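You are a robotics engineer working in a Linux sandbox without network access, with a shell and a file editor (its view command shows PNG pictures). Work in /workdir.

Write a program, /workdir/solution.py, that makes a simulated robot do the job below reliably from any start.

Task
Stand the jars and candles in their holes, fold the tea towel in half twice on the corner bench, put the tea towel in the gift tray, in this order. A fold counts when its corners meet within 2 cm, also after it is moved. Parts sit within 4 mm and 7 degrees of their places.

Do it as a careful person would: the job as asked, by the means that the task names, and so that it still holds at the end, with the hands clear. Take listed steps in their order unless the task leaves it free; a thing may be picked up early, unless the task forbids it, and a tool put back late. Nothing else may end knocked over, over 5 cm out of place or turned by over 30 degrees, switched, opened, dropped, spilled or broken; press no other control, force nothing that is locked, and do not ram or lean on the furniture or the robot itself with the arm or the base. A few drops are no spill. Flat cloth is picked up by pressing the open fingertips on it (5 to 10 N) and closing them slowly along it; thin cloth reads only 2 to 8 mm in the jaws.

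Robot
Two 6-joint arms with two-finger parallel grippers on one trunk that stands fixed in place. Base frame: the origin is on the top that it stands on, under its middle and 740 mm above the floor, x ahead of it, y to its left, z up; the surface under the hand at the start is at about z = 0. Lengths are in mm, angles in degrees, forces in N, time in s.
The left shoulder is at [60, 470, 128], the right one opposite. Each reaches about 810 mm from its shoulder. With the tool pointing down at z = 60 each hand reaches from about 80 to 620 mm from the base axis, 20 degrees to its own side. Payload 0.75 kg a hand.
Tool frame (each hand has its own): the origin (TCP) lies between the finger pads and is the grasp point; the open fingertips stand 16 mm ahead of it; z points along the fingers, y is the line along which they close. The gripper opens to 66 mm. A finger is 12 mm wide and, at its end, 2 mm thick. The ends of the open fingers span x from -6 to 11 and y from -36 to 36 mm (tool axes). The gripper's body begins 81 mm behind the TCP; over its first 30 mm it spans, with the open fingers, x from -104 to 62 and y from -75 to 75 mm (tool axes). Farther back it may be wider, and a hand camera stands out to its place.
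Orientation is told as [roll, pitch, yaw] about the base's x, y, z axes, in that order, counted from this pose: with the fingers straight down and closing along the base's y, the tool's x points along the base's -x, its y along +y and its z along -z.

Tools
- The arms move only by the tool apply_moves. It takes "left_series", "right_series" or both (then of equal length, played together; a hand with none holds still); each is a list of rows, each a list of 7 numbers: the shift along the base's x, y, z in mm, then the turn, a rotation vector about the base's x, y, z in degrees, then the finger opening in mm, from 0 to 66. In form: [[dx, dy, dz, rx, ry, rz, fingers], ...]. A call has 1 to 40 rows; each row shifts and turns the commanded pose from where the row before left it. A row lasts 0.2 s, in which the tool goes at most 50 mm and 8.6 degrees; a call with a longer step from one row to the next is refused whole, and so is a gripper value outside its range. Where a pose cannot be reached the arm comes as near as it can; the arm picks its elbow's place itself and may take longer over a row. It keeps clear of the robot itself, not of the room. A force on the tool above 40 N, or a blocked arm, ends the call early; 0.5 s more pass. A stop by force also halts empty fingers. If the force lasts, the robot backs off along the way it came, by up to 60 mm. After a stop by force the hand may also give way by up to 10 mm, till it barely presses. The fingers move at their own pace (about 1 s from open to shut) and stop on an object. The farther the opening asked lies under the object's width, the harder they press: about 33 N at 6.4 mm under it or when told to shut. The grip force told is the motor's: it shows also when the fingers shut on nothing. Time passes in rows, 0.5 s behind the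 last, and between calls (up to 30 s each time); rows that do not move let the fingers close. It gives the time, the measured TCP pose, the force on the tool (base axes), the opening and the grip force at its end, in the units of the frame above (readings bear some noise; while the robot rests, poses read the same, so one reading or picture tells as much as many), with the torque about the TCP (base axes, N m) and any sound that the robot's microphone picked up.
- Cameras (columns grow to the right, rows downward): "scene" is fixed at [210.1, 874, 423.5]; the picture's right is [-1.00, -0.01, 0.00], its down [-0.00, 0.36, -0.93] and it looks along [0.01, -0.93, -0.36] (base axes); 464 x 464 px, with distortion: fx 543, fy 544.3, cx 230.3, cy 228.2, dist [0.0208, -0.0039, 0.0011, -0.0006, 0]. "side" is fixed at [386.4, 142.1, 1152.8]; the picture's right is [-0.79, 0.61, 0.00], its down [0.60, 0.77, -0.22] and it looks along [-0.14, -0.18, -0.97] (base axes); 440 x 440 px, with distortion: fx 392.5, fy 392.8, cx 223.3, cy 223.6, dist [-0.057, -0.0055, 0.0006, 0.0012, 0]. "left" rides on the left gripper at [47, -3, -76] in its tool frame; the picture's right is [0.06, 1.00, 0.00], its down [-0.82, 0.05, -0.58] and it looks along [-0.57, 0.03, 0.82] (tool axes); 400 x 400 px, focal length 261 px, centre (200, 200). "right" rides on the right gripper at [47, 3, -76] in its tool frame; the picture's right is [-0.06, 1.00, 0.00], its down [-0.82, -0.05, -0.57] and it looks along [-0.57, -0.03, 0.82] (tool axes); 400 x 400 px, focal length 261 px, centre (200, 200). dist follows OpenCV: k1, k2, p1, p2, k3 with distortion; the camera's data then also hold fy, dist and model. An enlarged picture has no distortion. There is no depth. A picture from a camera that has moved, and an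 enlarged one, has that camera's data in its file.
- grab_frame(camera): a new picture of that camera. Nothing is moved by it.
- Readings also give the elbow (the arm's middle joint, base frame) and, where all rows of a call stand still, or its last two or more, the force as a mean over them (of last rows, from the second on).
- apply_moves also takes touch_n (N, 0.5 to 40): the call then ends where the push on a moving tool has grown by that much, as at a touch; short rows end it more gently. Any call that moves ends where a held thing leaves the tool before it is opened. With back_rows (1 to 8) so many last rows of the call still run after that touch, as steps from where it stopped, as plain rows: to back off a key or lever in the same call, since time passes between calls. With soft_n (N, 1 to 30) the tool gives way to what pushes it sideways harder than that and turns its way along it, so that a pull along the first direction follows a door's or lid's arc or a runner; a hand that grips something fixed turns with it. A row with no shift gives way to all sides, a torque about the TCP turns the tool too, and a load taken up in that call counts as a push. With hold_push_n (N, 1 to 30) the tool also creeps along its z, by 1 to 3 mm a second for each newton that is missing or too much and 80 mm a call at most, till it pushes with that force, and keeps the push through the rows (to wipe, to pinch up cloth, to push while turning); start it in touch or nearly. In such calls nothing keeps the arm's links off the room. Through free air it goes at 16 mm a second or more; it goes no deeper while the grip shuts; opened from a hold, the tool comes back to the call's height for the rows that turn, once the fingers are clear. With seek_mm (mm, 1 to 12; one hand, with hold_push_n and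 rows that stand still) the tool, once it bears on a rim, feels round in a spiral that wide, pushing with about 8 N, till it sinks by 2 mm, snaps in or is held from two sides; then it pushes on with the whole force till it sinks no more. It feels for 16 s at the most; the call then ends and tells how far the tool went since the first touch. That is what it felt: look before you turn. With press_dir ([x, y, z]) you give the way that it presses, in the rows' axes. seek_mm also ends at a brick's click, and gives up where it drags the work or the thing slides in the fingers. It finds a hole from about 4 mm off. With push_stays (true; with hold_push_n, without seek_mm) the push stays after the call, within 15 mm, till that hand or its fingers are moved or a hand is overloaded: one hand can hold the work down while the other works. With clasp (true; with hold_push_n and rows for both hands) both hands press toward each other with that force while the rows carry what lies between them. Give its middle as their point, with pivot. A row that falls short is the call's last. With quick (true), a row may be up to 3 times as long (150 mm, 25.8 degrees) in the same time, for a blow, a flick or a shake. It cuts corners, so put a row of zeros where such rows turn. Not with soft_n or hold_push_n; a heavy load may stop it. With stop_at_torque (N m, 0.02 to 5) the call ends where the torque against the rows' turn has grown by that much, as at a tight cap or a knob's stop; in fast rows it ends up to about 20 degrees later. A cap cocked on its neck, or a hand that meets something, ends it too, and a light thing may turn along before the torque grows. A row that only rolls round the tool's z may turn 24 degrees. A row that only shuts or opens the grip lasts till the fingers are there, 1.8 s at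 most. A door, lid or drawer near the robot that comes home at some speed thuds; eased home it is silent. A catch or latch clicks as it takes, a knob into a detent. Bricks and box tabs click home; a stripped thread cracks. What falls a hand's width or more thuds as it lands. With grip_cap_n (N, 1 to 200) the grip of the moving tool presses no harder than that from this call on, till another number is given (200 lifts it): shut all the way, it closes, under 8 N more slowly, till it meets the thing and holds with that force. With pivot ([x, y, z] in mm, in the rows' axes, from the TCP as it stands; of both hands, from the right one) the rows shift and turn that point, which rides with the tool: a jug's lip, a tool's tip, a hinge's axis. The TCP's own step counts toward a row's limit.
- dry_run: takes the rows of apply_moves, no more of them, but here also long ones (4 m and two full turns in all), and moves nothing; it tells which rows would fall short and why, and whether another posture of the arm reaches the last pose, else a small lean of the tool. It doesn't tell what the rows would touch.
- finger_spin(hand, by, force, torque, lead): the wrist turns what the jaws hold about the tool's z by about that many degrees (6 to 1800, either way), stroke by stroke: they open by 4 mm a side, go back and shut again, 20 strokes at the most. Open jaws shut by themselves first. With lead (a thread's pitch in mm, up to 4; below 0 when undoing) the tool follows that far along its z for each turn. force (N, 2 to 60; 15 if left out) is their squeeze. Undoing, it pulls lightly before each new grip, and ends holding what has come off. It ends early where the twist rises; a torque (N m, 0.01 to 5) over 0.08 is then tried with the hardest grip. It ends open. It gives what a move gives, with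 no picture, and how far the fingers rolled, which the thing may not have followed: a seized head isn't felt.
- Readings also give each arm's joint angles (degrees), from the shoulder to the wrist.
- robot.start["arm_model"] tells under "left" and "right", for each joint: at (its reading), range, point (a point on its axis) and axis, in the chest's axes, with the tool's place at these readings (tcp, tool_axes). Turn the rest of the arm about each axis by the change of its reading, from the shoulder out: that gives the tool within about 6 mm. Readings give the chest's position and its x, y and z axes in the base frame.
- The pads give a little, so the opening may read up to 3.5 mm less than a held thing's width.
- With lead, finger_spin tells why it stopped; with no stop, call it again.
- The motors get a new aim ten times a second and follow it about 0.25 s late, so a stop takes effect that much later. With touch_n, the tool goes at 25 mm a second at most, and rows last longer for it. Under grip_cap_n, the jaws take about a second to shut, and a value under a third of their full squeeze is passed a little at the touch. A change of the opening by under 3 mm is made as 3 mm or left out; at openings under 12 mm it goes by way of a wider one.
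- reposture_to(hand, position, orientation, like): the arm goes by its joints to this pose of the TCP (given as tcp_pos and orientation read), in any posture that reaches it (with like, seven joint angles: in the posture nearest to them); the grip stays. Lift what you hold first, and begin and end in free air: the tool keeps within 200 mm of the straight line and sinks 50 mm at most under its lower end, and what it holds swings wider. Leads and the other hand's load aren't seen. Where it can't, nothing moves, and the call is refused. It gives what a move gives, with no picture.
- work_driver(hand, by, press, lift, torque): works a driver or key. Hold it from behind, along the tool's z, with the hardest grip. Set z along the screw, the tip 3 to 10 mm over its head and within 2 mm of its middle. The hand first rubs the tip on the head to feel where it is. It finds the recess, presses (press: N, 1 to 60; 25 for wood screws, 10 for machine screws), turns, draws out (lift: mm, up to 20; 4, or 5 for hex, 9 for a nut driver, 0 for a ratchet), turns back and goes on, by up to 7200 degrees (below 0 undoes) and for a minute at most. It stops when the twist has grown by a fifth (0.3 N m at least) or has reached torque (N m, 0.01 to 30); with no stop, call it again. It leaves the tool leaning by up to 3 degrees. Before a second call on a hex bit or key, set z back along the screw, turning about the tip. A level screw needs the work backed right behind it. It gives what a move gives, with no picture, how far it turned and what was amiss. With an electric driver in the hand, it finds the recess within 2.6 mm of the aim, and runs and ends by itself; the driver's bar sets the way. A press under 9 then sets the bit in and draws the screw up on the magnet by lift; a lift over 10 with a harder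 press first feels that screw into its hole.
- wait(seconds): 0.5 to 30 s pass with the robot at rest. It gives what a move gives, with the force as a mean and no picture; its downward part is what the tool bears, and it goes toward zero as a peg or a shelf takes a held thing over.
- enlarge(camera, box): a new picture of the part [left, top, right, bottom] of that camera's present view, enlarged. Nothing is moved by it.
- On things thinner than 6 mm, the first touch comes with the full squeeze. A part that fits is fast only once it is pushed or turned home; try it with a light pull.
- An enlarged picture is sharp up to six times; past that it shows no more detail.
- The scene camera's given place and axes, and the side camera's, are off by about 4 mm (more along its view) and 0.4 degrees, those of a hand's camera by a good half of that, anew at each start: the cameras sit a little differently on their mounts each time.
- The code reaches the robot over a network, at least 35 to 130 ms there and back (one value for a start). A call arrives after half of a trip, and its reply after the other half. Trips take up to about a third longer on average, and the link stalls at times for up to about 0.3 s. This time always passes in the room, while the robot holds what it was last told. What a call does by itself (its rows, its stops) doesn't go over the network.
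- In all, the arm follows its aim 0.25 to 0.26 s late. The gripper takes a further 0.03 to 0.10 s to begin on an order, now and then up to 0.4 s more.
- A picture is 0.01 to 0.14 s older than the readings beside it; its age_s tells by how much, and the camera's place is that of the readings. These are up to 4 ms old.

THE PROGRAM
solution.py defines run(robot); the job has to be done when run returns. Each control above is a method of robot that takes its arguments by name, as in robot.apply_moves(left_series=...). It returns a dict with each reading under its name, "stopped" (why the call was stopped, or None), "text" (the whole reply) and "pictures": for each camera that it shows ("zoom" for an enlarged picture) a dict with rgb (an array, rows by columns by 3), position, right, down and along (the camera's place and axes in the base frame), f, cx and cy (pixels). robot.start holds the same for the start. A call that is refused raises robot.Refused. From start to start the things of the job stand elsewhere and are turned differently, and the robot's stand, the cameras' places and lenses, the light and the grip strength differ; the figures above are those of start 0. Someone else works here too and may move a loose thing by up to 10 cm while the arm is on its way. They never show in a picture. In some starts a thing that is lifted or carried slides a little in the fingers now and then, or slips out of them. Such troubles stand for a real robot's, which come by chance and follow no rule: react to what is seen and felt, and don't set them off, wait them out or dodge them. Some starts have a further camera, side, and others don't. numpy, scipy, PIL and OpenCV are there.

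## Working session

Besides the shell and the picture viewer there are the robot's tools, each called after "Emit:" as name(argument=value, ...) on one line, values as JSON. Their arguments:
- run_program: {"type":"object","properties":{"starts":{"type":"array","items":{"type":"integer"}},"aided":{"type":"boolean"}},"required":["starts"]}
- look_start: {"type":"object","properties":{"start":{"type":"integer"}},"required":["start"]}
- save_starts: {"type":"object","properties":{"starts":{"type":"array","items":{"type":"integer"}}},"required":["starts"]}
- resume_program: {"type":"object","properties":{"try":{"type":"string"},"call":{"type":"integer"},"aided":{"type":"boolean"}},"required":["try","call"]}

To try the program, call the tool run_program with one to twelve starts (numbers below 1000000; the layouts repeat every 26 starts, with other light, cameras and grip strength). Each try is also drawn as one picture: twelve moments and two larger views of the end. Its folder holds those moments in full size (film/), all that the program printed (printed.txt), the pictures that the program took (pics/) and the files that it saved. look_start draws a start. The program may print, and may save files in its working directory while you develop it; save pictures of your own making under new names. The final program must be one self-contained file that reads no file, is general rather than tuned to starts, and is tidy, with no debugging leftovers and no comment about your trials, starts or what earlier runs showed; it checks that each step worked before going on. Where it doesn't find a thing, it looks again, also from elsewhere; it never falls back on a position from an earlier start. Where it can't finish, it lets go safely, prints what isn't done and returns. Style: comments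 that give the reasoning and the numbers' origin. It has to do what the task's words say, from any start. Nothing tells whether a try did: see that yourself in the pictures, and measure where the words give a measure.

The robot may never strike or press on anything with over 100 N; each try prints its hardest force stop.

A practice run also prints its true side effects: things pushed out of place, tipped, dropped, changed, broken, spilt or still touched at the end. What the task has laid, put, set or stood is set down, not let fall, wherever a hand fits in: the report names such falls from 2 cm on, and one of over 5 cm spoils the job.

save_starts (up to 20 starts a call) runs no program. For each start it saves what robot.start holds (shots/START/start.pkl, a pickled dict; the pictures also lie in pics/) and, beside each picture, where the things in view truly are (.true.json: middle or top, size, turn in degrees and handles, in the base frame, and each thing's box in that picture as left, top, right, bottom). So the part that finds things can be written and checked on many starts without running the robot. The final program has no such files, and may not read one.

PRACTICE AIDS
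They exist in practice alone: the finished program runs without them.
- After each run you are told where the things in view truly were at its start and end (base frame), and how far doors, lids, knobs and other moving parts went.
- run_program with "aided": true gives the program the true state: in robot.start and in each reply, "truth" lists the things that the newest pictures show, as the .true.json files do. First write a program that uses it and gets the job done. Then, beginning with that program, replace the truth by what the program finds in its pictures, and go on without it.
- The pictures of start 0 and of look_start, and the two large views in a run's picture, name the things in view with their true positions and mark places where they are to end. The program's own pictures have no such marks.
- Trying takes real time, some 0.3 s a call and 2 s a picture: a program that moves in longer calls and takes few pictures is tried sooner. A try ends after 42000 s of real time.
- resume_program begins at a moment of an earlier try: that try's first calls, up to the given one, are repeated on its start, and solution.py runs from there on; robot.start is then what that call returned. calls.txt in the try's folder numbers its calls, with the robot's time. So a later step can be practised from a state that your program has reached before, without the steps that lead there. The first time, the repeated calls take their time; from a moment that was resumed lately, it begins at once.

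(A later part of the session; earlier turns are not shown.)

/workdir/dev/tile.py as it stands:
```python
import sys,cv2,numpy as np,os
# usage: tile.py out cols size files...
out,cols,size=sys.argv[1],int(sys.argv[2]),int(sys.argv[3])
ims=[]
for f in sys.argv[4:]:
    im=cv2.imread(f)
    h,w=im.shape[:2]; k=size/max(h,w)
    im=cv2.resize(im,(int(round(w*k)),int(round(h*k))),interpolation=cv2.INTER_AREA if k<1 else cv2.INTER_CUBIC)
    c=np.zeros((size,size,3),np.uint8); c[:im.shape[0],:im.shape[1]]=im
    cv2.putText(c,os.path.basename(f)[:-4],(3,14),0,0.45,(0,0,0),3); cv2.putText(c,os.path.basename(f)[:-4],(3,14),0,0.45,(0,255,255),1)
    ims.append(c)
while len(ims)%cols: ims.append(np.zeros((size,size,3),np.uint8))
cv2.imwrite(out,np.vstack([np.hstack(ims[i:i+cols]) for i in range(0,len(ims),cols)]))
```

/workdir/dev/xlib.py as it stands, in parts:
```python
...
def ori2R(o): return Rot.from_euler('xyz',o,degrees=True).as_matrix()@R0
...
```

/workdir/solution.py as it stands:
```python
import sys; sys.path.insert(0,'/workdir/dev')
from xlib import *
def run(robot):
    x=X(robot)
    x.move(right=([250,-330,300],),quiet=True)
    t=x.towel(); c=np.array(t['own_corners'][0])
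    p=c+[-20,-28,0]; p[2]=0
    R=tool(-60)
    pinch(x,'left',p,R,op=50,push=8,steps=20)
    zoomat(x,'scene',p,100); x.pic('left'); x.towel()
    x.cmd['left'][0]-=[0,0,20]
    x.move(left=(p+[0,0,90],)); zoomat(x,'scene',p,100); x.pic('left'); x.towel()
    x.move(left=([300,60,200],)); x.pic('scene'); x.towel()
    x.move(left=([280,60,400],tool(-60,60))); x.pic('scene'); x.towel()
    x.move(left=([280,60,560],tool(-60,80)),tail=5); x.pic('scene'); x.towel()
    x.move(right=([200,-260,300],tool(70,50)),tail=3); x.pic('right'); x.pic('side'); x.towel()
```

```bash
cd /workdir; mkdir -p src
cat > src/10_core.py <<'E'
import numpy as np
import cv2
from scipy import ndimage
from scipy.optimize import least_squares, linear_sum_assignment
from scipy.spatial.transform import Rotation

# All lengths are in mm, all angles in degrees, all places in the base frame.

LEFT, RIGHT = "left", "right"
HANDS = (LEFT, RIGHT)
SIDE = {LEFT: 1, RIGHT: -1}
OTHER = {LEFT: RIGHT, RIGHT: LEFT}
UP = np.array([0.0, 0.0, 1.0])


class Trouble(Exception):
    """A step did not work, and trying it again did not help."""


# ---------------------------------------------------------------- geometry

def vec(*parts):
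    return np.hstack(parts).astype(float)


def norm(v):
    return float(np.linalg.norm(v))


def unit(v):
    return np.asarray(v, float) / max(norm(v), 1e-9)


def wrap(angle):
    return (angle + 180.0) % 360.0 - 180.0


def heading(v):
    return float(np.degrees(np.arctan2(v[1], v[0])))


def toward(angle):
    return np.array([np.cos(np.radians(angle)), np.sin(np.radians(angle)), 0.0])


def turn(rotvec):
    return cv2.Rodrigues(np.radians(np.asarray(rotvec, float)))[0]


def rotvec(matrix):
    return Rotation.from_matrix(matrix).as_rotvec(degrees=True)


def turn_y(angle):
    return turn([0, angle, 0])


def turn_z(angle):
    return turn([0, 0, angle])


FINGERS_DOWN = np.diag([-1.0, 1.0, -1.0])


def tool_axes(yaw, lean=0.0):
    """Tool axes with the hand camera facing `yaw` and the fingers leaning that way by `lean`.

    The lean is about the closing line, so both fingertips stay at one height."""
    return turn_z(yaw) @ turn_y(-lean) @ FINGERS_DOWN


def tilt_and_yaw(axes):
    """Splits tool axes into a tilt (level rotation vector) that follows a turn about z."""
    z = axes[:, 2]
    axis = np.cross(-UP, z)
    tilt = unit(axis) * np.degrees(np.arctan2(norm(axis), -z[2]))
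    return tilt, heading(-(turn(-tilt) @ axes)[:, 0])


# ---------------------------------------------------------------- arm kinematics

# From robot.start["arm_model"]: the elbow lies 300 mm along and 60 mm ahead of the upper arm,
# the wrist's middle 300 mm beyond it and the TCP 200 mm beyond that.
SHOULDER = {hand: vec(60, 470 * SIDE[hand], 128) for hand in HANDS}
UPPER_ARM, FOREARM, HAND_LENGTH = vec(60, 0, 300), 300.0, 200.0
FINGERTIP = 16.0
# The joints' ranges with a margin. The shoulder leans back by 28 degrees at most, which keeps
# the elbow off the wall and the cabinet; the wrist stays off its singular straight posture.
JOINT_LOW = vec(-40, -28, 19, -110, 12, -168)
JOINT_HIGH = vec(115, 67, 160, 110, 122, 168)
# How far friction leaves each joint behind its command, fitted to resting readings.
JOINT_PLAY = vec(0.12, 0.62, 0.30, 0.10, 0.15, 0.15)


def links(hand, q):
    """The axes of each link, and the places of elbow, wrist and TCP, at joint angles q."""
    s = -SIDE[hand]
    frames = [turn_z(s * q[0])]
    for step in (turn_y(q[1]), turn_y(q[2]), turn_z(s * q[3]), turn_y(q[4]), turn_z(s * q[5])):
        frames.append(frames[-1] @ step)
    elbow = SHOULDER[hand] + frames[1] @ UPPER_ARM
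    wrist = elbow + FOREARM * frames[2][:, 2]
    return frames, elbow, wrist, wrist + HAND_LENGTH * frames[5][:, 2]


def joints(hand, place, axes):
    """Joint angles (elbow up) for a TCP pose; beyond reach, those of the stretched arm."""
    s = -SIDE[hand]
    w = place - HAND_LENGTH * axes[:, 2] - SHOULDER[hand]
    upper = norm(UPPER_ARM)
    bend = np.arccos(np.clip((w @ w - upper ** 2 - FOREARM ** 2) / (2 * upper * FOREARM), -1, 1))
    rise = np.arctan2(np.hypot(w[0], w[1]), w[2]) - np.arctan2(
        FOREARM * np.sin(bend), upper + FOREARM * np.cos(bend))
    q1 = np.degrees(rise - np.arctan2(UPPER_ARM[0], UPPER_ARM[2]))
    pitch = np.degrees(rise + bend)
    m = (turn_z(heading(w)) @ turn_y(pitch)).T @ axes
    return vec(s * heading(w), q1, pitch - q1, s * heading(m[:, 2]),
               np.degrees(np.arccos(np.clip(m[2, 2], -1, 1))), s * heading((-m[2, 0], m[2, 1])))


def joint_margin(hand, place, axes):
    """Degrees left to the nearest end of a joint's range; below 0 if out of reach."""
    q = joints(hand, place, axes)
    return float(min((q - JOINT_LOW).min(), (JOINT_HIGH - q).min()))
E
cat > src/20_motion.py <<'E'


# ---------------------------------------------------------------- moving

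ROW_TIME, ROW_TURN, MAX_ROWS = 0.2, 7.5, 40


class Arm:
    """One arm: its last reading, and the friction's play as it was left."""

    def __init__(self, hand):
        self.hand = hand
        self.play = np.zeros(6)
        self.asked_opening = 66.0
        self.bias = PoseBias(hand)

    def read(self, reply):
        get = lambda name: reply[f"{self.hand}_{name}"]
        self.read_place = vec(get("tcp_pos"))
        self.read_axes = Rotation.from_euler("xyz", get("orientation"), degrees=True).as_matrix() @ FINGERS_DOWN
        self.force = vec(get("wrist_force"))
        self.opening = get("opening")
        self.grip = get("grasp_force")

    @property
    def pose(self):
        return self.bias.true_pose(self.read_place, self.read_axes)

    @property
    def place(self):
        return self.pose[0]

    @property
    def axes(self):
        return self.pose[1]

    def unwound(self, place, axes):
        """Tilt and yaw, the yaw counted from the arm's own direction so that the wrist never wraps."""
        tilt, yaw = tilt_and_yaw(axes)
        ahead = heading(place - HAND_LENGTH * axes[:, 2] - SHOULDER[self.hand])
        return vec(place, tilt, ahead + wrap(yaw - ahead))

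    def rows(self, poses, openings):
        """Rows that take the arm through `poses` (as read), with the friction's play allowed for."""
        def commanded(q):
            frames, _, _, tcp = links(self.hand, q + self.play)
            return tcp, frames[5]

        q = joints(self.hand, self.read_place, self.read_axes)
        place, axes = commanded(q)
        rows = []
        for pose, opening in zip(poses, openings):
            next_q = joints(self.hand, *pose)
            self.play = np.clip(self.play + 4 * (next_q - q), -JOINT_PLAY, JOINT_PLAY)
            next_place, next_axes = commanded(next_q)
            rows.append(vec(next_place - place, rotvec(next_axes @ axes.T), opening).tolist())
            q, place, axes = next_q, next_place, next_axes
        return rows


class Body:
    """Moves the two arms along straight lines between true poses."""

    def __init__(self, robot):
        self.robot = robot
        self.arm = {hand: Arm(hand) for hand in HANDS}
        self.take(robot.start)

    def take(self, reply):
        for arm in self.arm.values():
            arm.read(reply)
        return reply

    def apply(self, series, **options):
        """Plays rows for one hand or both; gives why they were stopped, or None."""
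        count = len(next(iter(series.values())))
        for first in range(0, count, MAX_ROWS):
            part = {f"{hand}_series": rows[first:first + MAX_ROWS] for hand, rows in series.items()}
            self.reply = self.take(self.robot.apply_moves(**part, **options))
            for hand, rows in series.items():
                self.arm[hand].asked_opening = rows[first:first + MAX_ROWS][-1][6]
            if self.reply["stopped"]:
                for hand in series:
                    self.arm[hand].play[:] = 0
                return self.reply["stopped"]
        return None

    def follow(self, paths, speed=200.0, opening=None, rest=0, **options):
        """Takes each hand in `paths` through its list of (place, axes), the hands in step."""
        knots = {}
        for hand, path in paths.items():
            arm = self.arm[hand]
            poses = [(arm.read_place, arm.read_axes)] + [arm.bias.read_pose(*pose) for pose in path]
            knots[hand] = np.array([arm.unwound(*pose) for pose in poses])
        legs = [np.diff(k, axis=0) for k in knots.values()]
        length = np.max([np.maximum(
            np.linalg.norm(leg[:, :3], axis=1) / (speed * ROW_TIME),
            (np.linalg.norm(leg[:, 3:6], axis=1) + abs(leg[:, 6])) / ROW_TURN) for leg in legs], axis=0)
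        times = vec(0, np.cumsum(np.maximum(length, 1e-3)))
        ticks = np.linspace(0, times[-1], int(np.ceil(times[-1])) + 1)[1:]
        series = {}
        for hand, k in knots.items():
            arm = self.arm[hand]
            steps = np.array([np.interp(ticks, times, column) for column in k.T]).T
            poses = [(s[:3], turn(s[3:6]) @ tool_axes(s[6])) for s in steps]
            asked = arm.asked_opening if opening is None else opening
            series[hand] = arm.rows(poses, [asked] * len(poses)) + [[0] * 6 + [asked]] * rest
        return self.apply(series, **options)

    def move(self, hand, place, axes=None, **options):
        axes = self.arm[hand].axes if axes is None else axes
        return self.follow({hand: [(vec(place), axes)]}, **options)

    def settle(self, goals, tolerance=2.0, tries=3, **options):
        """Moves to the poses in `goals` and takes up what the soft joints leave over."""
        for _ in range(tries):
            stopped = self.follow({hand: [pose] for hand, pose in goals.items()}, rest=1, **options)
            goals = {hand: pose for hand, pose in goals.items()
                     if norm(self.arm[hand].place - pose[0]) > tolerance}
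            if stopped or not goals:
                return stopped
        return None

    def shift(self, shifts, rows=1, **options):
        """Shifts the command as it stands, as is needed while a hand bears on something."""
        return self.apply({hand: [vec(vec(by) / rows, 0, 0, 0, self.arm[hand].asked_opening).tolist()] * rows
                           for hand, by in shifts.items()}, **options)

    def fingers(self, hands, openings, **options):
        return self.apply({hand: [[0] * 6 + [float(o)] for o in openings] for hand in hands}, **options)
E
cat > dev/devlib.py <<'E'
# development wrapper: logs calls, truth and pictures
import pickle, json, cv2, numpy as np, time, os
np.set_printoptions(precision=1,suppress=True,linewidth=200)
class Spy:
    def __init__(s,robot,savepics=False):
        s._r=robot; s.start=robot.start; s.Refused=robot.Refused; s.truth=robot.start.get('truth'); s.n=0; s.np=0
        s.f=open('log.txt','w',buffering=1); s.clock=robot.start.get('clock',0); s.last=robot.start; s.savepics=savepics; s.tag=''
    def log(s,*a): print(*a,file=s.f)
    def __getattr__(s,name):
        fn=getattr(s._r,name)
        def call(**kw):
            s.n+=1
            try: r=fn(**kw)
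            except s.Refused as e:
                s.log(f'#{s.n} {name} REFUSED {e}'); raise
            s.truth=r.get('truth',s.truth)
            if 'clock' in r:
                s.clock=r['clock']; s.last=r
                o={k:(len(v) if k.endswith('series') else v) for k,v in kw.items()}
                hs=[h for h in('left','right') if h+'_series' in kw] or ['left','right']
                s.log(f'#{s.n} t={s.clock} {name[:5]}',' '.join(f'{k[:6]}={v}' for k,v in o.items()),' | '.join(f"{h[0]} {r[h+'_tcp_pos']} {r[h+'_orientation']} F{r[h+'_wrist_force']} o{r[h+'_opening']} g{r[h+'_grasp_force']}" for h in hs))
                extra=[l for l in r['text'].split('\n') if not l.startswith(('clock','left_','right_','chest','left joints','right joints'))]
                if extra: s.log('   TEXT',extra)
            if r.get('pictures'):
                s.np+=1; p=list(r['pictures'].values())[0]
                s.log(f'#{s.n} pic {s.np} {kw} {s.tag}')
                pickle.dump(dict(pic={k:v for k,v in p.items() if k!='rgb'},kw=kw,tag=s.tag,call=s.n,last={k:v for k,v in s.last.items() if k not in('pictures','text','truth','arm_model')},truth=s.truth),open(f'p{s.np:03d}.pkl','wb'))
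                cv2.imwrite(f'p{s.np:03d}.png',p['rgb'][:,:,::-1])
            return r
        return call
    def thing(s,name): return [t for t in s.truth if t['name']==name]
    def corners(s): return np.array(s.thing('tea towel')[0]['own_corners'])
    def towel(s,msg=''):
        t=s.thing('tea towel')[0]; m=f"   towel {msg} {[[int(v) for v in c] for c in t['own_corners']]} open {t['lies_open']} top {t['top_z']} "+str({k:v for k,v in t.items() if k not in('name','own_corners','lies_open','top_z','corners','box','centre')} or '')
        s.log(m); print(m); return t
    def zoomat(s,cam,p,half):
        c=s.start['pictures'].get(cam) if cam in('scene','side') else None
        if c is None:
            c=s.grab_frame(camera=cam)['pictures'][cam]
            if cam in ('scene','side'): s.start['pictures'][cam]=c
        q=np.array([c['right'],c['down'],c['along']])@(np.array(p)-c['position']); u=c['f']*q[:2]/q[2]+[c['cx'],c['cy']]; r=c['f']*half/q[2]
        W=c['rgb'].shape[0]; r=min(r,W/2-1); u=np.clip(u,r,W-r)
        return s.enlarge(camera=cam,box=[int(v) for v in(u[0]-r,u[1]-r,u[0]+r,u[1]+r)])
E
cat > dev/build.py <<'E'
import sys,glob
# build.py [exp.py]: concatenates src parts (+ an experiment / the dev wrapper) into solution.py
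parts=sorted(glob.glob('/workdir/src/*.py'))
txt=''.join(open(p).read() for p in parts)
for a in sys.argv[1:]:
    txt+="\n\nimport sys; sys.path.insert(0,'/workdir/dev')\nfrom devlib import *\n"+open(a).read()
open('/workdir/solution.py','w').write(txt)
compile(txt,'solution.py','exec')
E
cat > src/15_bias.py <<'E'


class PoseBias:
    def __init__(self, hand): pass
    def true_pose(self, p, R): return p, R
    def read_pose(self, p, R): return p, R
E
mkdir -p exp; cat > exp/common.py <<'E'
def best_grip(hand,p,close_dir,z=16):
    best=None
    for sgn in(90,-90):
        for lean in range(-40,41,5):
            yaw=close_dir+sgn; A=tool_axes(yaw,lean); q=vec(p[:2],0)-16*A[:,2]
            m=min(joint_margin(hand,q,A),joint_margin(hand,q+60*UP,A))
            sc=min(m,6)*10-abs(lean)-abs(joints(hand,q,A)[5])*.05
            if best is None or sc>best[0]: best=(sc,A,m)
    return best[1]
def xpinch(b,S,goals,op=50,push=8,steps=16,hover=60):
    # goals: hand -> (point on the bench, axes)
    hs=list(goals)
    b.follow({h:[(vec(p[:2],hover+60)-16*A[:,2],A),(vec(p[:2],hover)-16*A[:,2],A)] for h,(p,A) in goals.items()},opening=op)
    b.settle({h:(vec(p[:2],0)-A[:,2]*(16+12),A) for h,(p,A) in goals.items()},speed=100)
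    for h in hs:
        b.fingers([h],[op]*6,hold_push_n=push)
        b.fingers([h],list(np.linspace(op,0,steps+1)[1:])+[0]*2,hold_push_n=push)
        a=b.arm[h]; print('pinch',h,a.place+16*a.axes[:,2],a.opening,a.grip)
    b.shift({h:(0,0,30) for h in hs},rows=2)
E
cat > exp/e1.py <<'E'
def run(robot):
    S=Spy(robot); b=Body(S)
    b.move(RIGHT,[330,-300,300])
    c=S.corners()[0]; p=c+[-20,-28,0]
    xpinch(b,S,{LEFT:(p,tool_axes(-60))})
    S.towel()
    b.follow({LEFT:[(vec(330,60,200),tool_axes(-60,10)),(vec(450,40,440),tool_axes(-40,70))]},rest=3); S.towel('hang'); S.grab_frame(camera='scene')
    b.follow({LEFT:[(vec(440,40,380),tool_axes(-40,60)),(vec(300,40,220),tool_axes(-40,30)),(vec(150,40,70),tool_axes(-40,0)),(vec(100,40,30),tool_axes(-40,0))]},rest=1,speed=150); S.towel('laid')
    S.zoomat('side',[280,20,0],260); S.zoomat('scene',[280,20,0],260)
    b.move(RIGHT,[330,-60,300],tool_axes(70,-15)); S.grab_frame(camera='right')
E
python3 dev/build.py exp/common.py exp/e1.py
```

```text
(no output)
```

Emit:
run_program(starts=[2,0], aided=true)

```text
start 2: the program ran to its end; ended at 31 s after 14 calls; force stops 0; side effects: tea towel is still touched; picture: runs/007_start2/film.png
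truly, at the start (base frame, mm): gift tray middle [317.0, -305.0, 12.0], turned -74.0 degrees; jam jar middle [256.0, 394.0, 33.0], turned -90.0 degrees; jam jar middle [330.0, 394.0, 33.0], turned -90.0 degrees; jam jar middle [404.0, 394.0, 33.0], turned -90.0 degrees; beeswax candle middle [256.0, 326.0, 41.0], turned -90.0 degrees; beeswax candle middle [352.0, 326.0, 41.0], turned -94.0 degrees; beeswax candle middle [404.0, 326.0, 41.0], turned -90.0 degrees; tea towel middle [339.0, 25.0, 21.0], its own corners [[338.0, 142.0, 2.0], [279.0, 7.0, 2.0], [370.0, -80.0, 1.0], [404.0, 107.0, 1.0]], 23% lying open; corner bench top [300.0, 28.0, 0.0], turned -90.0 degrees; gift tray top [262.0, -320.0, 6.0], turned -74.0 degrees; plywood goods board middle [330.0, 362.0, 5.0], turned -90.0 degrees
truly, at the end (base frame, mm): gift tray middle [317.0, -305.0, 12.0], turned -74.0 degrees; jam jar middle [256.0, 394.0, 33.0], turned -90.0 degrees; jam jar middle [330.0, 394.0, 33.0], turned -90.0 degrees; jam jar middle [404.0, 394.0, 33.0], turned -90.0 degrees; beeswax candle middle [256.0, 326.0, 41.0], turned -90.0 degrees; beeswax candle middle [352.0, 326.0, 41.0], turned -94.0 degrees; beeswax candle middle [404.0, 326.0, 41.0], turned -90.0 degrees; tea towel middle [294.0, 27.0, 10.0], its own corners [[88.0, 63.0, 17.0], [421.0, -58.0, 11.0], [411.0, -14.0, 1.0], [299.0, 71.0, 1.0]], 33% lying open; corner bench top [300.0, 28.0, 0.0], turned -90.0 degrees; gift tray top [262.0, -320.0, 6.0], turned -74.0 degrees; plywood goods board middle [330.0, 362.0, 5.0], turned -90.0 degrees
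pinch left [319.2 108.8   2.6] 4.4 6.8
   towel  [[307, 137, 9], [279, 7, 2], [370, -80, 1], [404, 112, 1]] open 0.23 top 69.0 
   towel hang [[469, 26, 421], [522, -14, 103], [448, -32, 23], [459, 45, 258]] open 0.1 top 462.0 
   towel laid [[88, 63, 18], [421, -58, 11], [411, -14, 1], [299, 71, 1]] open 0.33 top 46.0

start 0: the program crashed; ended at 20 s after 7 calls; force stops 0; side effects: tea towel is still touched; picture: runs/007_start0/film.png
truly, at the start (base frame, mm): gift tray middle [329.0, -428.0, 12.0], turned -6.0 degrees; jam jar middle [237.0, 359.0, 33.0], turned 2.0 degrees; jam jar middle [353.0, 343.0, 33.0], turned -19.0 degrees; jam jar middle [413.0, 343.0, 33.0], turned -90.0 degrees; beeswax candle middle [256.0, 276.0, 41.0], turned -90.0 degrees; beeswax candle middle [314.0, 279.0, 41.0], turned 149.0 degrees; beeswax candle middle [393.0, 272.0, 41.0], turned -135.0 degrees; tea towel middle [373.0, 5.0, 21.0], its own corners [[387.0, 120.0, 2.0], [318.0, -9.0, 1.0], [394.0, -110.0, 1.0], [404.0, 79.0, 1.0]], 24% lying open; corner bench top [300.0, -22.0, 0.0], turned -90.0 degrees; gift tray top [323.0, -484.0, 6.0], turned -6.0 degrees; plywood goods board middle [330.0, 312.0, 5.0], turned -90.0 degrees; green t-shirt middle [379.0, 510.0, 35.0], its own corners (two of the hem, then the upper outer ends) [[281.0, 488.0, 2.0], [371.0, 475.0, 1.0], [450.0, 439.0, 1.0], [344.0, 608.0, 1.0]], the middle of its top edge [476.0, 549.0, 8.0], 22% lying open
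truly, at the end (base frame, mm): gift tray middle [329.0, -428.0, 12.0], turned -6.0 degrees; jam jar middle [237.0, 359.0, 33.0], turned 2.0 degrees; jam jar middle [353.0, 343.0, 33.0], turned -19.0 degrees; jam jar middle [413.0, 343.0, 33.0], turned -90.0 degrees; beeswax candle middle [256.0, 276.0, 41.0], turned -90.0 degrees; beeswax candle middle [314.0, 279.0, 41.0], turned 149.0 degrees; beeswax candle middle [393.0, 272.0, 41.0], turned -135.0 degrees; tea towel middle [379.0, 7.0, 19.0], its own corners [[355.0, 113.0, 8.0], [317.0, -7.0, 1.0], [390.0, -116.0, 1.0], [406.0, 86.0, 1.0]], 25% lying open; corner bench top [300.0, -22.0, 0.0], turned -90.0 degrees; gift tray top [323.0, -484.0, 6.0], turned -6.0 degrees; plywood goods board middle [330.0, 312.0, 5.0], turned -90.0 degrees; green t-shirt middle [379.0, 510.0, 35.0], its own corners (two of the hem, then the upper outer ends) [[281.0, 488.0, 2.0], [371.0, 475.0, 1.0], [450.0, 439.0, 1.0], [344.0, 608.0, 1.0]], the middle of its top edge [476.0, 549.0, 8.0], 22% lying open
pinch left [365.6  90.    2.6] 4.2 11.8
   towel  [[354, 113, 8], [317, -7, 1], [390, -116, 1], [406, 86, 1]] open 0.25 top 57.0 
Traceback (most recent call last):
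  File "solution.py", line 294, in run
    b.follow({LEFT:[(vec(330,60,200),tool_axes(-60,10)),(vec(450,40,440),tool_axes(-40,70))]},rest=3); S.towel('hang'); S.grab_frame(camera='scene')
    ~~~~~~~~^^^^^^^^^^^^^^^^^^^^^^^^^^^^^^^^^^^^^^^^^^^^^^^^^^^^^^^^^^^^^^^^^^^^^^^^^^^^^^^^^^^^^^^^^
  File "solution.py", line 238, in follow
    return self.apply(series, **options)
           ~~~~~~~~~~^^^^^^^^^^^^^^^^^^^
  File "solution.py", line 209, in apply
    self.reply = self.take(self.robot.apply_moves(**part, **options))
                           ~~~~~~~~~~~~~~~~~~~~~~^^^^^^^^^^^^^^^^^^^
  File "/workdir/dev/devlib.py", line 13, in call
    try: r=fn(**kw)
           ~~^^^^^^
Refused: row 1 steps farther than a row can; nothing moved
```

```bash
cd /workdir; N=$(ls runs | tail -1 | cut -d_ -f1); python3 dev/tile.py viz/a.png 4 345 runs/${N}_*/p0*.png; cut -c1-170 runs/${N}_start2/log.txt
```

```text
#1 t=1.6 apply right_=5 r [332.0, -299.0, 307.0] [-0.4, 0.5, 0.1] F[4.2, 3.6, 3.6] o66.0 g0.0
#2 t=4.2 apply left_s=10 l [316.3, 115.7, 78.6] [-1.0, 0.4, -59.6] F[0.8, -0.3, 2.0] o49.9 g0.0
#3 t=5.6 apply left_s=4 l [318.3, 116.4, 27.3] [0.0, -0.1, -60.3] F[1.7, -0.7, 2.8] o49.9 g0.0
#4 t=6.7 apply left_s=2 l [317.2, 114.6, 26.8] [0.0, 0.5, -60.4] F[-3.7, 6.0, 0.0] o49.9 g0.0
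#5 t=8.5 apply left_s=6 hold_p=8 l [320.5, 109.1, 18.5] [0.1, -0.9, -60.2] F[0.5, 0.9, 17.5] o49.9 g0.1
#6 t=17.5 apply left_s=18 hold_p=8 l [319.1, 109.0, 18.6] [0.1, -0.8, -60.3] F[0.7, -1.3, 9.7] o4.4 g6.8
#7 t=19.1 apply left_s=2 l [314.1, 116.2, 24.9] [-0.2, 2.5, -60.3] F[-0.9, -0.1, -3.5] o2.1 g33.3
   towel  [[307, 137, 9], [279, 7, 2], [370, -80, 1], [404, 112, 1]] open 0.23 top 69.0 
#8 t=23.5 apply left_s=19 l [457.4, 31.4, 449.4] [1.0, -71.5, -40.3] F[-4.8, 5.5, -5.9] o2.1 g33.4
   towel hang [[469, 26, 421], [522, -14, 103], [448, -32, 23], [459, 45, 258]] open 0.1 top 462.0 
#9 pic 1 {'camera': 'scene'} 
#10 t=28.3 apply left_s=20 l [97.8, 45.5, 37.2] [0.4, -1.3, -40.0] F[0.6, -1.1, 2.1] o2.1 g33.2
   towel laid [[88, 63, 18], [421, -58, 11], [411, -14, 1], [299, 71, 1]] open 0.33 top 46.0 
#11 pic 2 {'camera': 'side', 'box': [133, 130, 321, 318]} 
#12 pic 3 {'camera': 'scene', 'box': [35, 115, 367, 446]} 
#13 t=31.1 apply right_=12 r [329.9, -137.5, 299.0] [-3.0, 9.6, 46.8] F[-4.9, -8.2, -6.8] o66.0 g0.0
   TEXT ['right hand out of reach, approached as far as the arm can: row 9 (row 9: joint 5 at its end (1 is at the shoulder); short by 18.0 mm and 6.0 degrees)']
#14 pic 4 {'camera': 'right'} 
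```

View /workdir/viz/a.png

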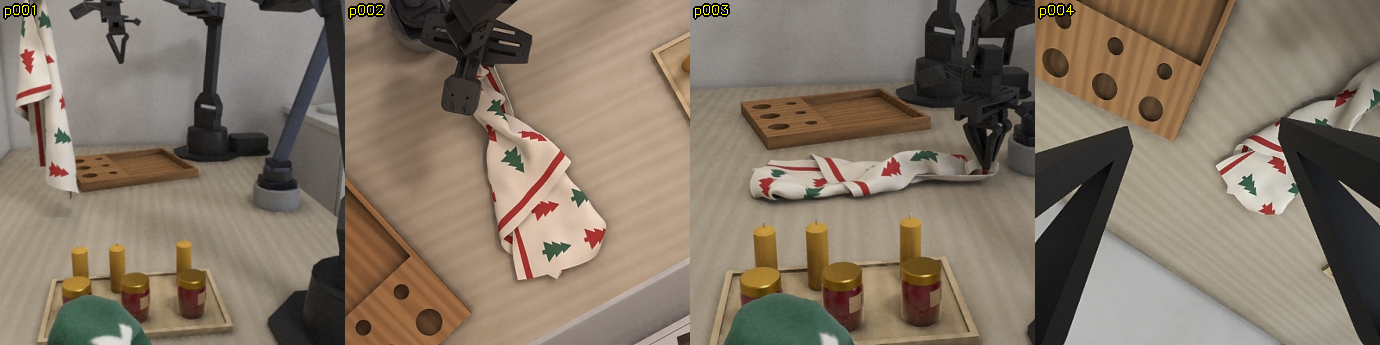

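```bash
cd /workdir; python3 - <<'E'
import re
s=open('src/20_motion.py').read()
s=s.replace("""        self.asked_opening = 66.0
""","""        self.asked_opening = None
""")
s=s.replace("""        self.grip = get("grasp_force")
""","""        self.grip = get("grasp_force")
        if self.asked_opening is None:
            self.asked_opening = 0.0 if self.grip > 5 else min(self.opening, 66.0)
""")
s=s.replace("ROW_TIME, ROW_TURN, MAX_ROWS = 0.2, 7.5, 40","ROW_TIME, ROW_TURN, MAX_ROWS = 0.2, 6.3, 40")
s=s.replace("speed=200.0","speed=170.0")
open('src/20_motion.py','w').write(s)
E
cat > exp/e1.py <<'E'
def run(robot):
    S=Spy(robot); b=Body(S); L,R=b.arm[LEFT],b.arm[RIGHT]
    c=S.corners()[3]; p=c+27*toward(-105)
    b.move(RIGHT,[330,-150,150],tool_axes(20,0))
    xpinch(b,S,{RIGHT:(p,tool_axes(-15,0) if 0 else tool_axes(75,15))},op=44)
    S.towel(); S.zoomat('scene',p,100); S.grab_frame(camera='right')
    b.follow({LEFT:[(vec(150,110,200),tool_axes(-20,0)),(vec(330,90,300),tool_axes(-10,40))],RIGHT:[(vec(320,0,200),tool_axes(45,20)),(vec(330,-90,300),tool_axes(10,40))]},rest=3); S.towel('hang'); S.grab_frame(camera='scene')
    for i in range(9):
        b.shift({LEFT:(0,5,0),RIGHT:(0,-5,0)},rows=2); S.towel('%.0f %s %s %s %s'%(norm(L.place-R.place),L.force,R.force,L.opening,R.opening))
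        if L.force[1]<-14 : break
    S.grab_frame(camera='scene'); S.grab_frame(camera='side')
E
python3 dev/build.py exp/common.py exp/e1.py
```

```text
(no output)
```

Emit:
resume_program(try="runs/007_start2", call=10, aided=true)

```text
start 2: the program ran to its end; ended at 68 s after 22 calls; force stops 0; side effects: tea towel is still touched; picture: runs/008_start2/film.png
truly, at the start (base frame, mm): gift tray middle [317.0, -305.0, 12.0], turned -74.0 degrees; jam jar middle [256.0, 394.0, 33.0], turned -90.0 degrees; jam jar middle [330.0, 394.0, 33.0], turned -90.0 degrees; jam jar middle [404.0, 394.0, 33.0], turned -90.0 degrees; beeswax candle middle [256.0, 326.0, 41.0], turned -90.0 degrees; beeswax candle middle [352.0, 326.0, 41.0], turned -94.0 degrees; beeswax candle middle [404.0, 326.0, 41.0], turned -90.0 degrees; tea towel middle [339.0, 25.0, 21.0], its own corners [[338.0, 142.0, 2.0], [279.0, 7.0, 2.0], [370.0, -80.0, 1.0], [404.0, 107.0, 1.0]], 23% lying open; corner bench top [300.0, 28.0, 0.0], turned -90.0 degrees; gift tray top [262.0, -320.0, 6.0], turned -74.0 degrees; plywood goods board middle [330.0, 362.0, 5.0], turned -90.0 degrees
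truly, at the end (base frame, mm): gift tray middle [317.0, -305.0, 12.0], turned -74.0 degrees; jam jar middle [256.0, 394.0, 33.0], turned -90.0 degrees; jam jar middle [330.0, 394.0, 33.0], turned -90.0 degrees; jam jar middle [404.0, 394.0, 33.0], turned -90.0 degrees; beeswax candle middle [256.0, 326.0, 41.0], turned -90.0 degrees; beeswax candle middle [352.0, 326.0, 41.0], turned -94.0 degrees; beeswax candle middle [404.0, 326.0, 41.0], turned -90.0 degrees; tea towel middle [360.0, 74.0, 95.0], its own corners [[333.0, 130.0, 263.0], [369.0, -42.0, 6.0], [408.0, -6.0, 1.0], [348.0, 148.0, 76.0]], 14% lying open; corner bench top [300.0, 28.0, 0.0], turned -90.0 degrees; gift tray top [262.0, -320.0, 6.0], turned -74.0 degrees; plywood goods board middle [330.0, 362.0, 5.0], turned -90.0 degrees
pinch right [296.7  45.    5.7] 0.0 25.8
   towel  [[86, 65, 14], [402, -51, 7], [408, -7, 1], [282, 78, 1]] open 0.34 top 44.0 
   towel hang [[325, 91, 271], [370, -45, 2], [408, -6, 1], [335, 109, 86]] open 0.13 top 304.0 
   towel 168 [ 1.  -3.1  2.9] [2.7 7.6 5.3] 2.1 0.0 [[330, 92, 271], [370, -45, 3], [408, -6, 1], [356, 120, 85]] open 0.13 top 304.0 
   towel 176 [ 1.9 -6.6  2.6] [3.1 7.2 3.6] 2.1 0.0 [[331, 95, 264], [369, -45, 3], [408, -6, 1], [351, 122, 78]] open 0.13 top 297.0 
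   towel 186 [ 2.9 -6.3  3.4] [1.9 7.2 3.5] 2.1 0.0 [[332, 99, 262], [369, -44, 4], [408, -6, 1], [347, 123, 76]] open 0.13 top 295.0 
   towel 197 [ 1.9 -8.   2.6] [1.4 7.6 4.3] 2.1 0.0 [[331, 104, 262], [369, -44, 4], [408, -6, 1], [346, 128, 76]] open 0.14 top 295.0 
   towel 208 [ 2.9 -7.   2.9] [2.4 7.6 3.6] 2.1 0.0 [[331, 110, 262], [369, -44, 4], [408, -6, 1], [347, 132, 76]] open 0.14 top 295.0 
   towel 218 [ 3.2 -6.5  3.5] [1.6 7.5 4. ] 2.1 0.0 [[331, 114, 263], [370, -44, 4], [408, -6, 1], [348, 136, 76]] open 0.14 top 296.0 
   towel 227 [ 1.9 -7.4  3. ] [2.8 6.1 3. ] 2.1 0.0 [[332, 119, 263], [369, -44, 4], [408, -6, 1], [350, 139, 76]] open 0.14 top 296.0 
   towel 237 [ 1.6 -7.6  1.8] [2.2 6.3 3.3] 2.1 0.0 [[332, 125, 263], [369, -43, 5], [408, -6, 1], [348, 144, 76]] open 0.14 top 296.0 
   towel 247 [ 3.8 -7.3  2.5] [2.4 6.4 3.6] 2.1 0.0 [[333, 130, 263], [369, -42, 6], [408, -6, 1], [349, 149, 76]] open 0.14 top 296.0
```

```bash
cd /workdir; N=$(ls runs | tail -1 | cut -d_ -f1); python3 dev/tile.py viz/a.png 5 280 runs/${N}_*/p0*.png; grep -A1 TEXT runs/${N}_*/log.txt | cut -c1-250
```

```text
(no output)
```

View /workdir/viz/a.png

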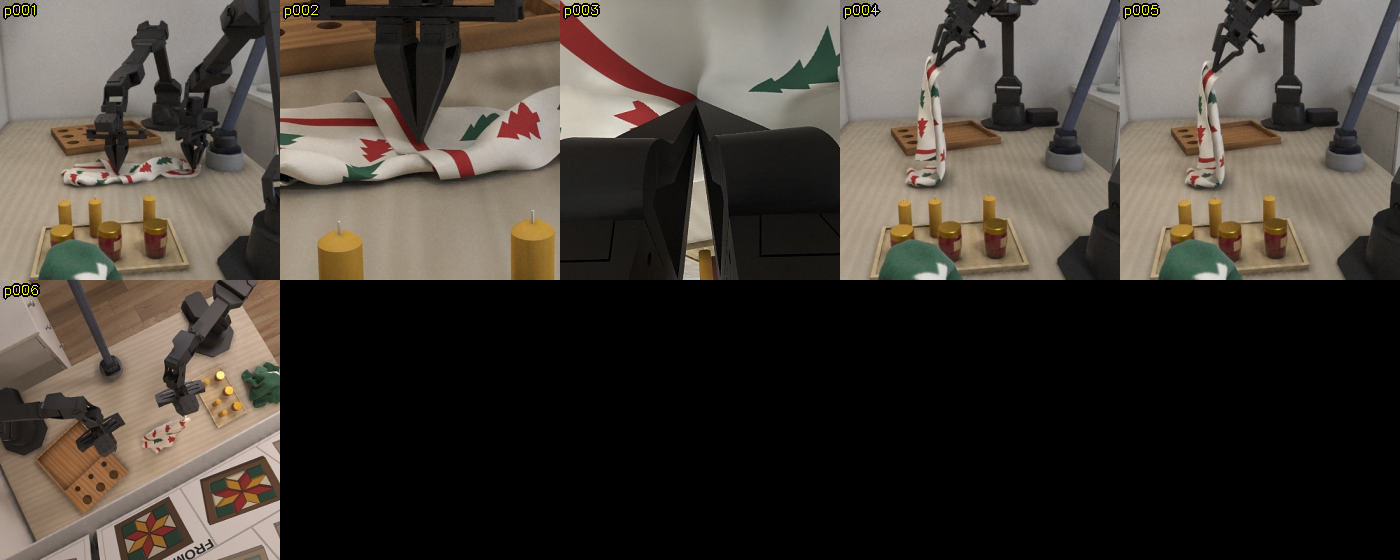

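```bash
cd /workdir; python3 dev/trayfit0.py runs/004_start4 >/dev/null; cat > dev/t3.py <<'E'
import sys,pickle; sys.path.insert(0,'dev')
exec(open('src/10_core.py').read()); np.set_printoptions(precision=2,suppress=True,linewidth=200)
from xlib import ori2R
def skew(v): return np.array([[0,-v[2],v[1]],[v[2],0,-v[0]],[-v[1],v[0],0]])
for st in(0,13,4):
    F=pickle.load(open(f'runs/004_start{st}/fits.pkl','rb'))
    X=[];Yw=[];Yp=[];XL=[]
    for f in F:
        p=np.array(f['last']['right_tcp_pos']);R=ori2R(f['last']['right_orientation']); q=joints('right',p,R)
        fr,el,wr,tcp=links('right',q); D=f['Rm'].T@f['Rm0']
        Yw.append(rotvec(D)); Yp.append(f['C']+D@(p-f['C0'])-p)
        X.append(np.hstack([np.eye(3)]+fr))
        o=[SHOULDER['right']]*3+[el,wr,wr,wr]
        XL.append(np.hstack([-skew(tcp-oo)@r*np.pi/180 for oo,r in zip(o,[np.eye(3)]+fr)]))
    X,Yw,Yp,XL=map(np.array,(X,Yw,Yp,XL))
    def cv(X,Y,s,n,k):
        E=[]
        for t in range(60):
            i=np.random.default_rng(t).permutation(len(X)); a,b=i[:k],i[k:]
            A=X[a].reshape(-1,X.shape[2]); th=np.linalg.solve(A.T@A/n**2+np.diag(1/np.broadcast_to(s,X.shape[2])**2),A.T@Y[a].ravel()/n**2)
            E.append(X[b]@th-Y[b])
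        return np.sqrt(np.mean(np.square(E),(0,1))),th
    print(st,'sd',Yw.std(0),Yp.std(0),Yw.mean(0),Yp.mean(0))
    for k in(1,2,4,8,18): print('  ',k,'rot',cv(X,Yw,1.,.15,k)[0],'pos',cv(X,Yp,2.,.6,k)[0],cv(np.concatenate([X,XL],2),Yp,np.r_[[2.]*21,[.3]*21],.6,k)[0])
    print(cv(X,Yw,1.,.15,21)[1].reshape(7,3).tolist().__repr__()[:0],cv(X,Yw,1.,.15,21)[1].reshape(7,3).T)
E
python3 dev/t3.py; python3 - <<'E'
import pickle,cv2,numpy as np
ims=[]
for s in(0,1,2,3):
    d=pickle.load(open(f'/workdir/shots/{s}/start.pkl','rb'))
    ims.append(np.hstack([cv2.resize(((d['pictures'][c]['rgb'][110:210,80:320,::-1]/255)**.6*255).astype('u1'),None,fx=2.8,fy=2.8,interpolation=cv2.INTER_CUBIC) for c in('left','right')]))
cv2.imwrite('/workdir/viz/a.png',np.vstack(ims[:3]))
E
```

```text
0 sd [1.2 1.  0.3] [2.  1.9 1.6] [3.1 1.3 2.7] [ 0.1 -2.2  3.4]
   1 rot [1.2 0.6 0.6] pos [2.7 2.7 2.2] [2.7 2.6 2.1]
   2 rot [1.  0.5 0.4] pos [2.4 2.8 1.8] [2.2 2.2 1.6]
   4 rot [0.5 0.3 0.1] pos [1.9 2.7 1.2] [1.7 1.6 0.8]
   8 rot [0.3 0.2 0.1] pos [1.2 2.4 0.7] [0.9 1.4 0.4]
   18 rot [0.2 0.2 0.1] pos [0.9 2.1 0.4] [0.6 1.2 0.3]
 [[ 0.2  0.9  0.9  0.8 -0.6  0.9  0.1]
 [-0.6  0.2  0.2  0.2  0.1  0.1 -0.1]
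 [-0.5 -0.5  1.3  1.4  1.4 -1.3 -1.3]]
13 sd [0.4 0.2 0.2] [1.3 0.7 1. ] [ 1.8 -0.1 -2.4] [-2.3  2.8 -1. ]
   1 rot [0.4 0.3 0.4] pos [1.4 1.2 1.2] [1.4 1.3 1.2]
   2 rot [0.3 0.3 0.3] pos [1.5 1.3 1.1] [1.4 1.1 1. ]
   4 rot [0.2 0.2 0.1] pos [1.2 1.2 0.8] [1.3 0.8 0.6]
   8 rot [0.1 0.2 0.1] pos [1.  0.9 0.5] [1.  0.5 0.4]
   18 rot [0.1 0.2 0.1] pos [0.8 0.8 0.4] [0.8 0.4 0.3]
 [[ 0.2 -0.1 -0.5 -0.1  0.5 -0.5 -0.1]
 [-0.2  0.1  0.1  0.1 -0.4 -0.4 -0.2]
 [-0.2 -0.2 -0.3  0.8  0.8  0.7  0.7]]
4 sd [0.2 0.3 0.2] [1.3 2.  0.9] [ 0.9 -0.4  0. ] [ 1.4 -2.2 -1.8]
   1 rot [0.3 0.3 0.2] pos [1.6 2.6 1.1] [1.7 2.7 1.1]
   2 rot [0.3 0.3 0.2] pos [1.3 1.7 0.8] [1.4 1.8 0.8]
   4 rot [0.2 0.2 0.1] pos [0.9 0.8 0.5] [1.  0.8 0.5]
   8 rot [0.2 0.2 0.1] pos [0.7 0.5 0.4] [0.7 0.5 0.4]
   18 rot [0.1 0.1 0.1] pos [0.5 0.4 0.3] [0.5 0.4 0.3]
 [[-0.3  0.5  0.4  0.3 -0.3  0.8 -0.1]
 [-0.   0.   0.   0.  -0.5 -0.5 -0.1]
 [-0.2 -0.2 -0.1  0.3  0.3 -0.3 -0.3]]
```

View /workdir/viz/a.png

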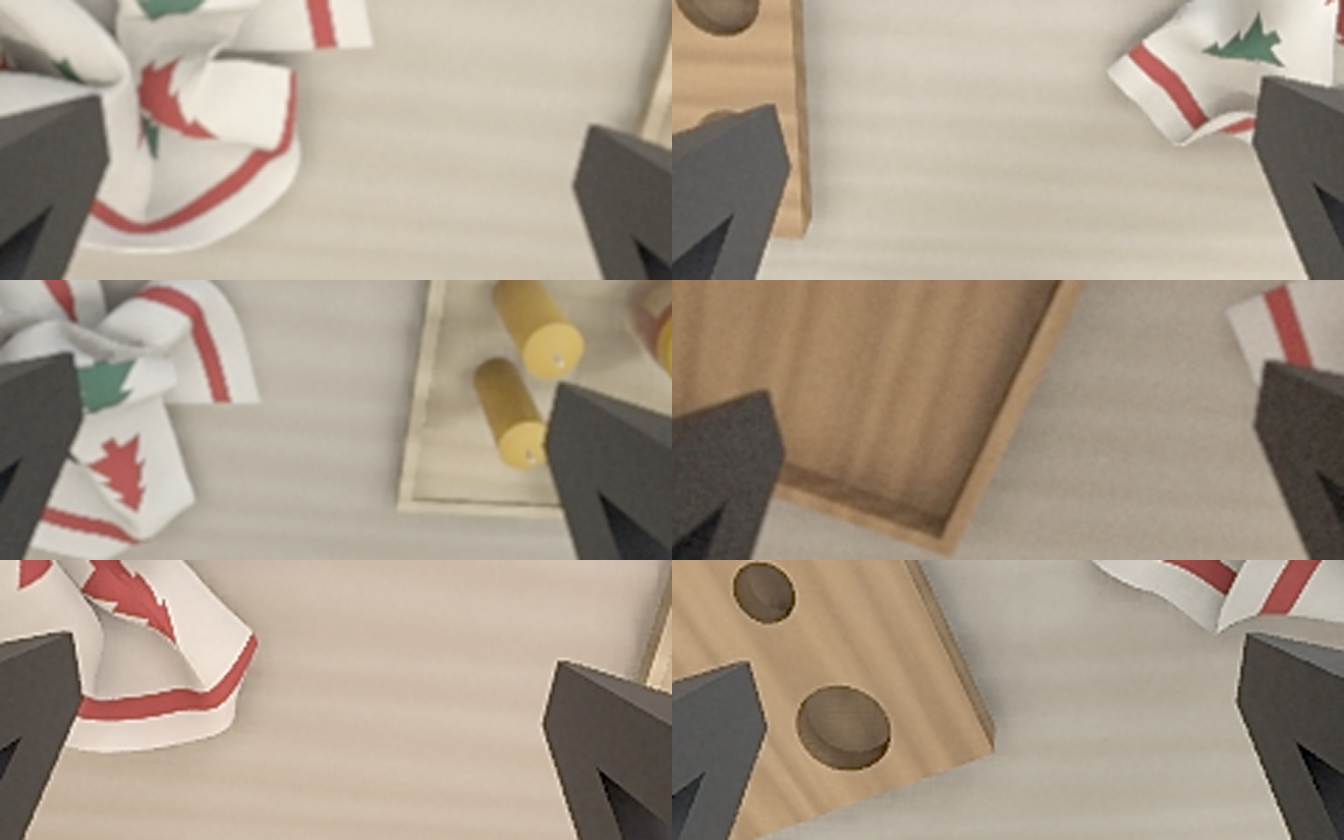

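```bash
cd /workdir
python3 - <<'E'
import pickle,cv2,numpy as np
rows=[]
for s,c in((1,'left'),(2,'right'),(5,'left'),(8,'left'),(16,'right'),(20,'left')):
    d=pickle.load(open(f'/workdir/shots/{s}/start.pkl','rb'))
    im=d['pictures'][c]['rgb'][:230]; g=np.log(cv2.GaussianBlur(im.astype('f4'),(0,0),1.0)+3)
    a=g[...,0]-g[...,1]; b=g[...,1]-g[...,2]
    ok=im.min(2)>70
    H,ea,eb=np.histogram2d(a[ok],b[ok],bins=100,range=[[-.2,.3],[-.1,.4]]); H=cv2.GaussianBlur(H,(0,0),1.5); i,j=np.unravel_index(H.argmax(),H.shape)
    print(s,ea[i].round(3),eb[j].round(3))
    cm=lambda v,k:cv2.applyColorMap(np.clip(128+v*k,0,255).astype('u1'),cv2.COLORMAP_TURBO)
    rows.append(np.hstack([im[...,::-1],cm(a+b-ea[i]-eb[j],600),cm(b-eb[j]-(a-ea[i]),200)]))
cv2.imwrite('/workdir/viz/a.png',np.vstack(rows))
E
```

```text
1 0.06 0.13
2 0.06 0.135
5 0.08 0.145
8 0.07 0.15
16 0.105 0.175
20 0.01 0.09
```

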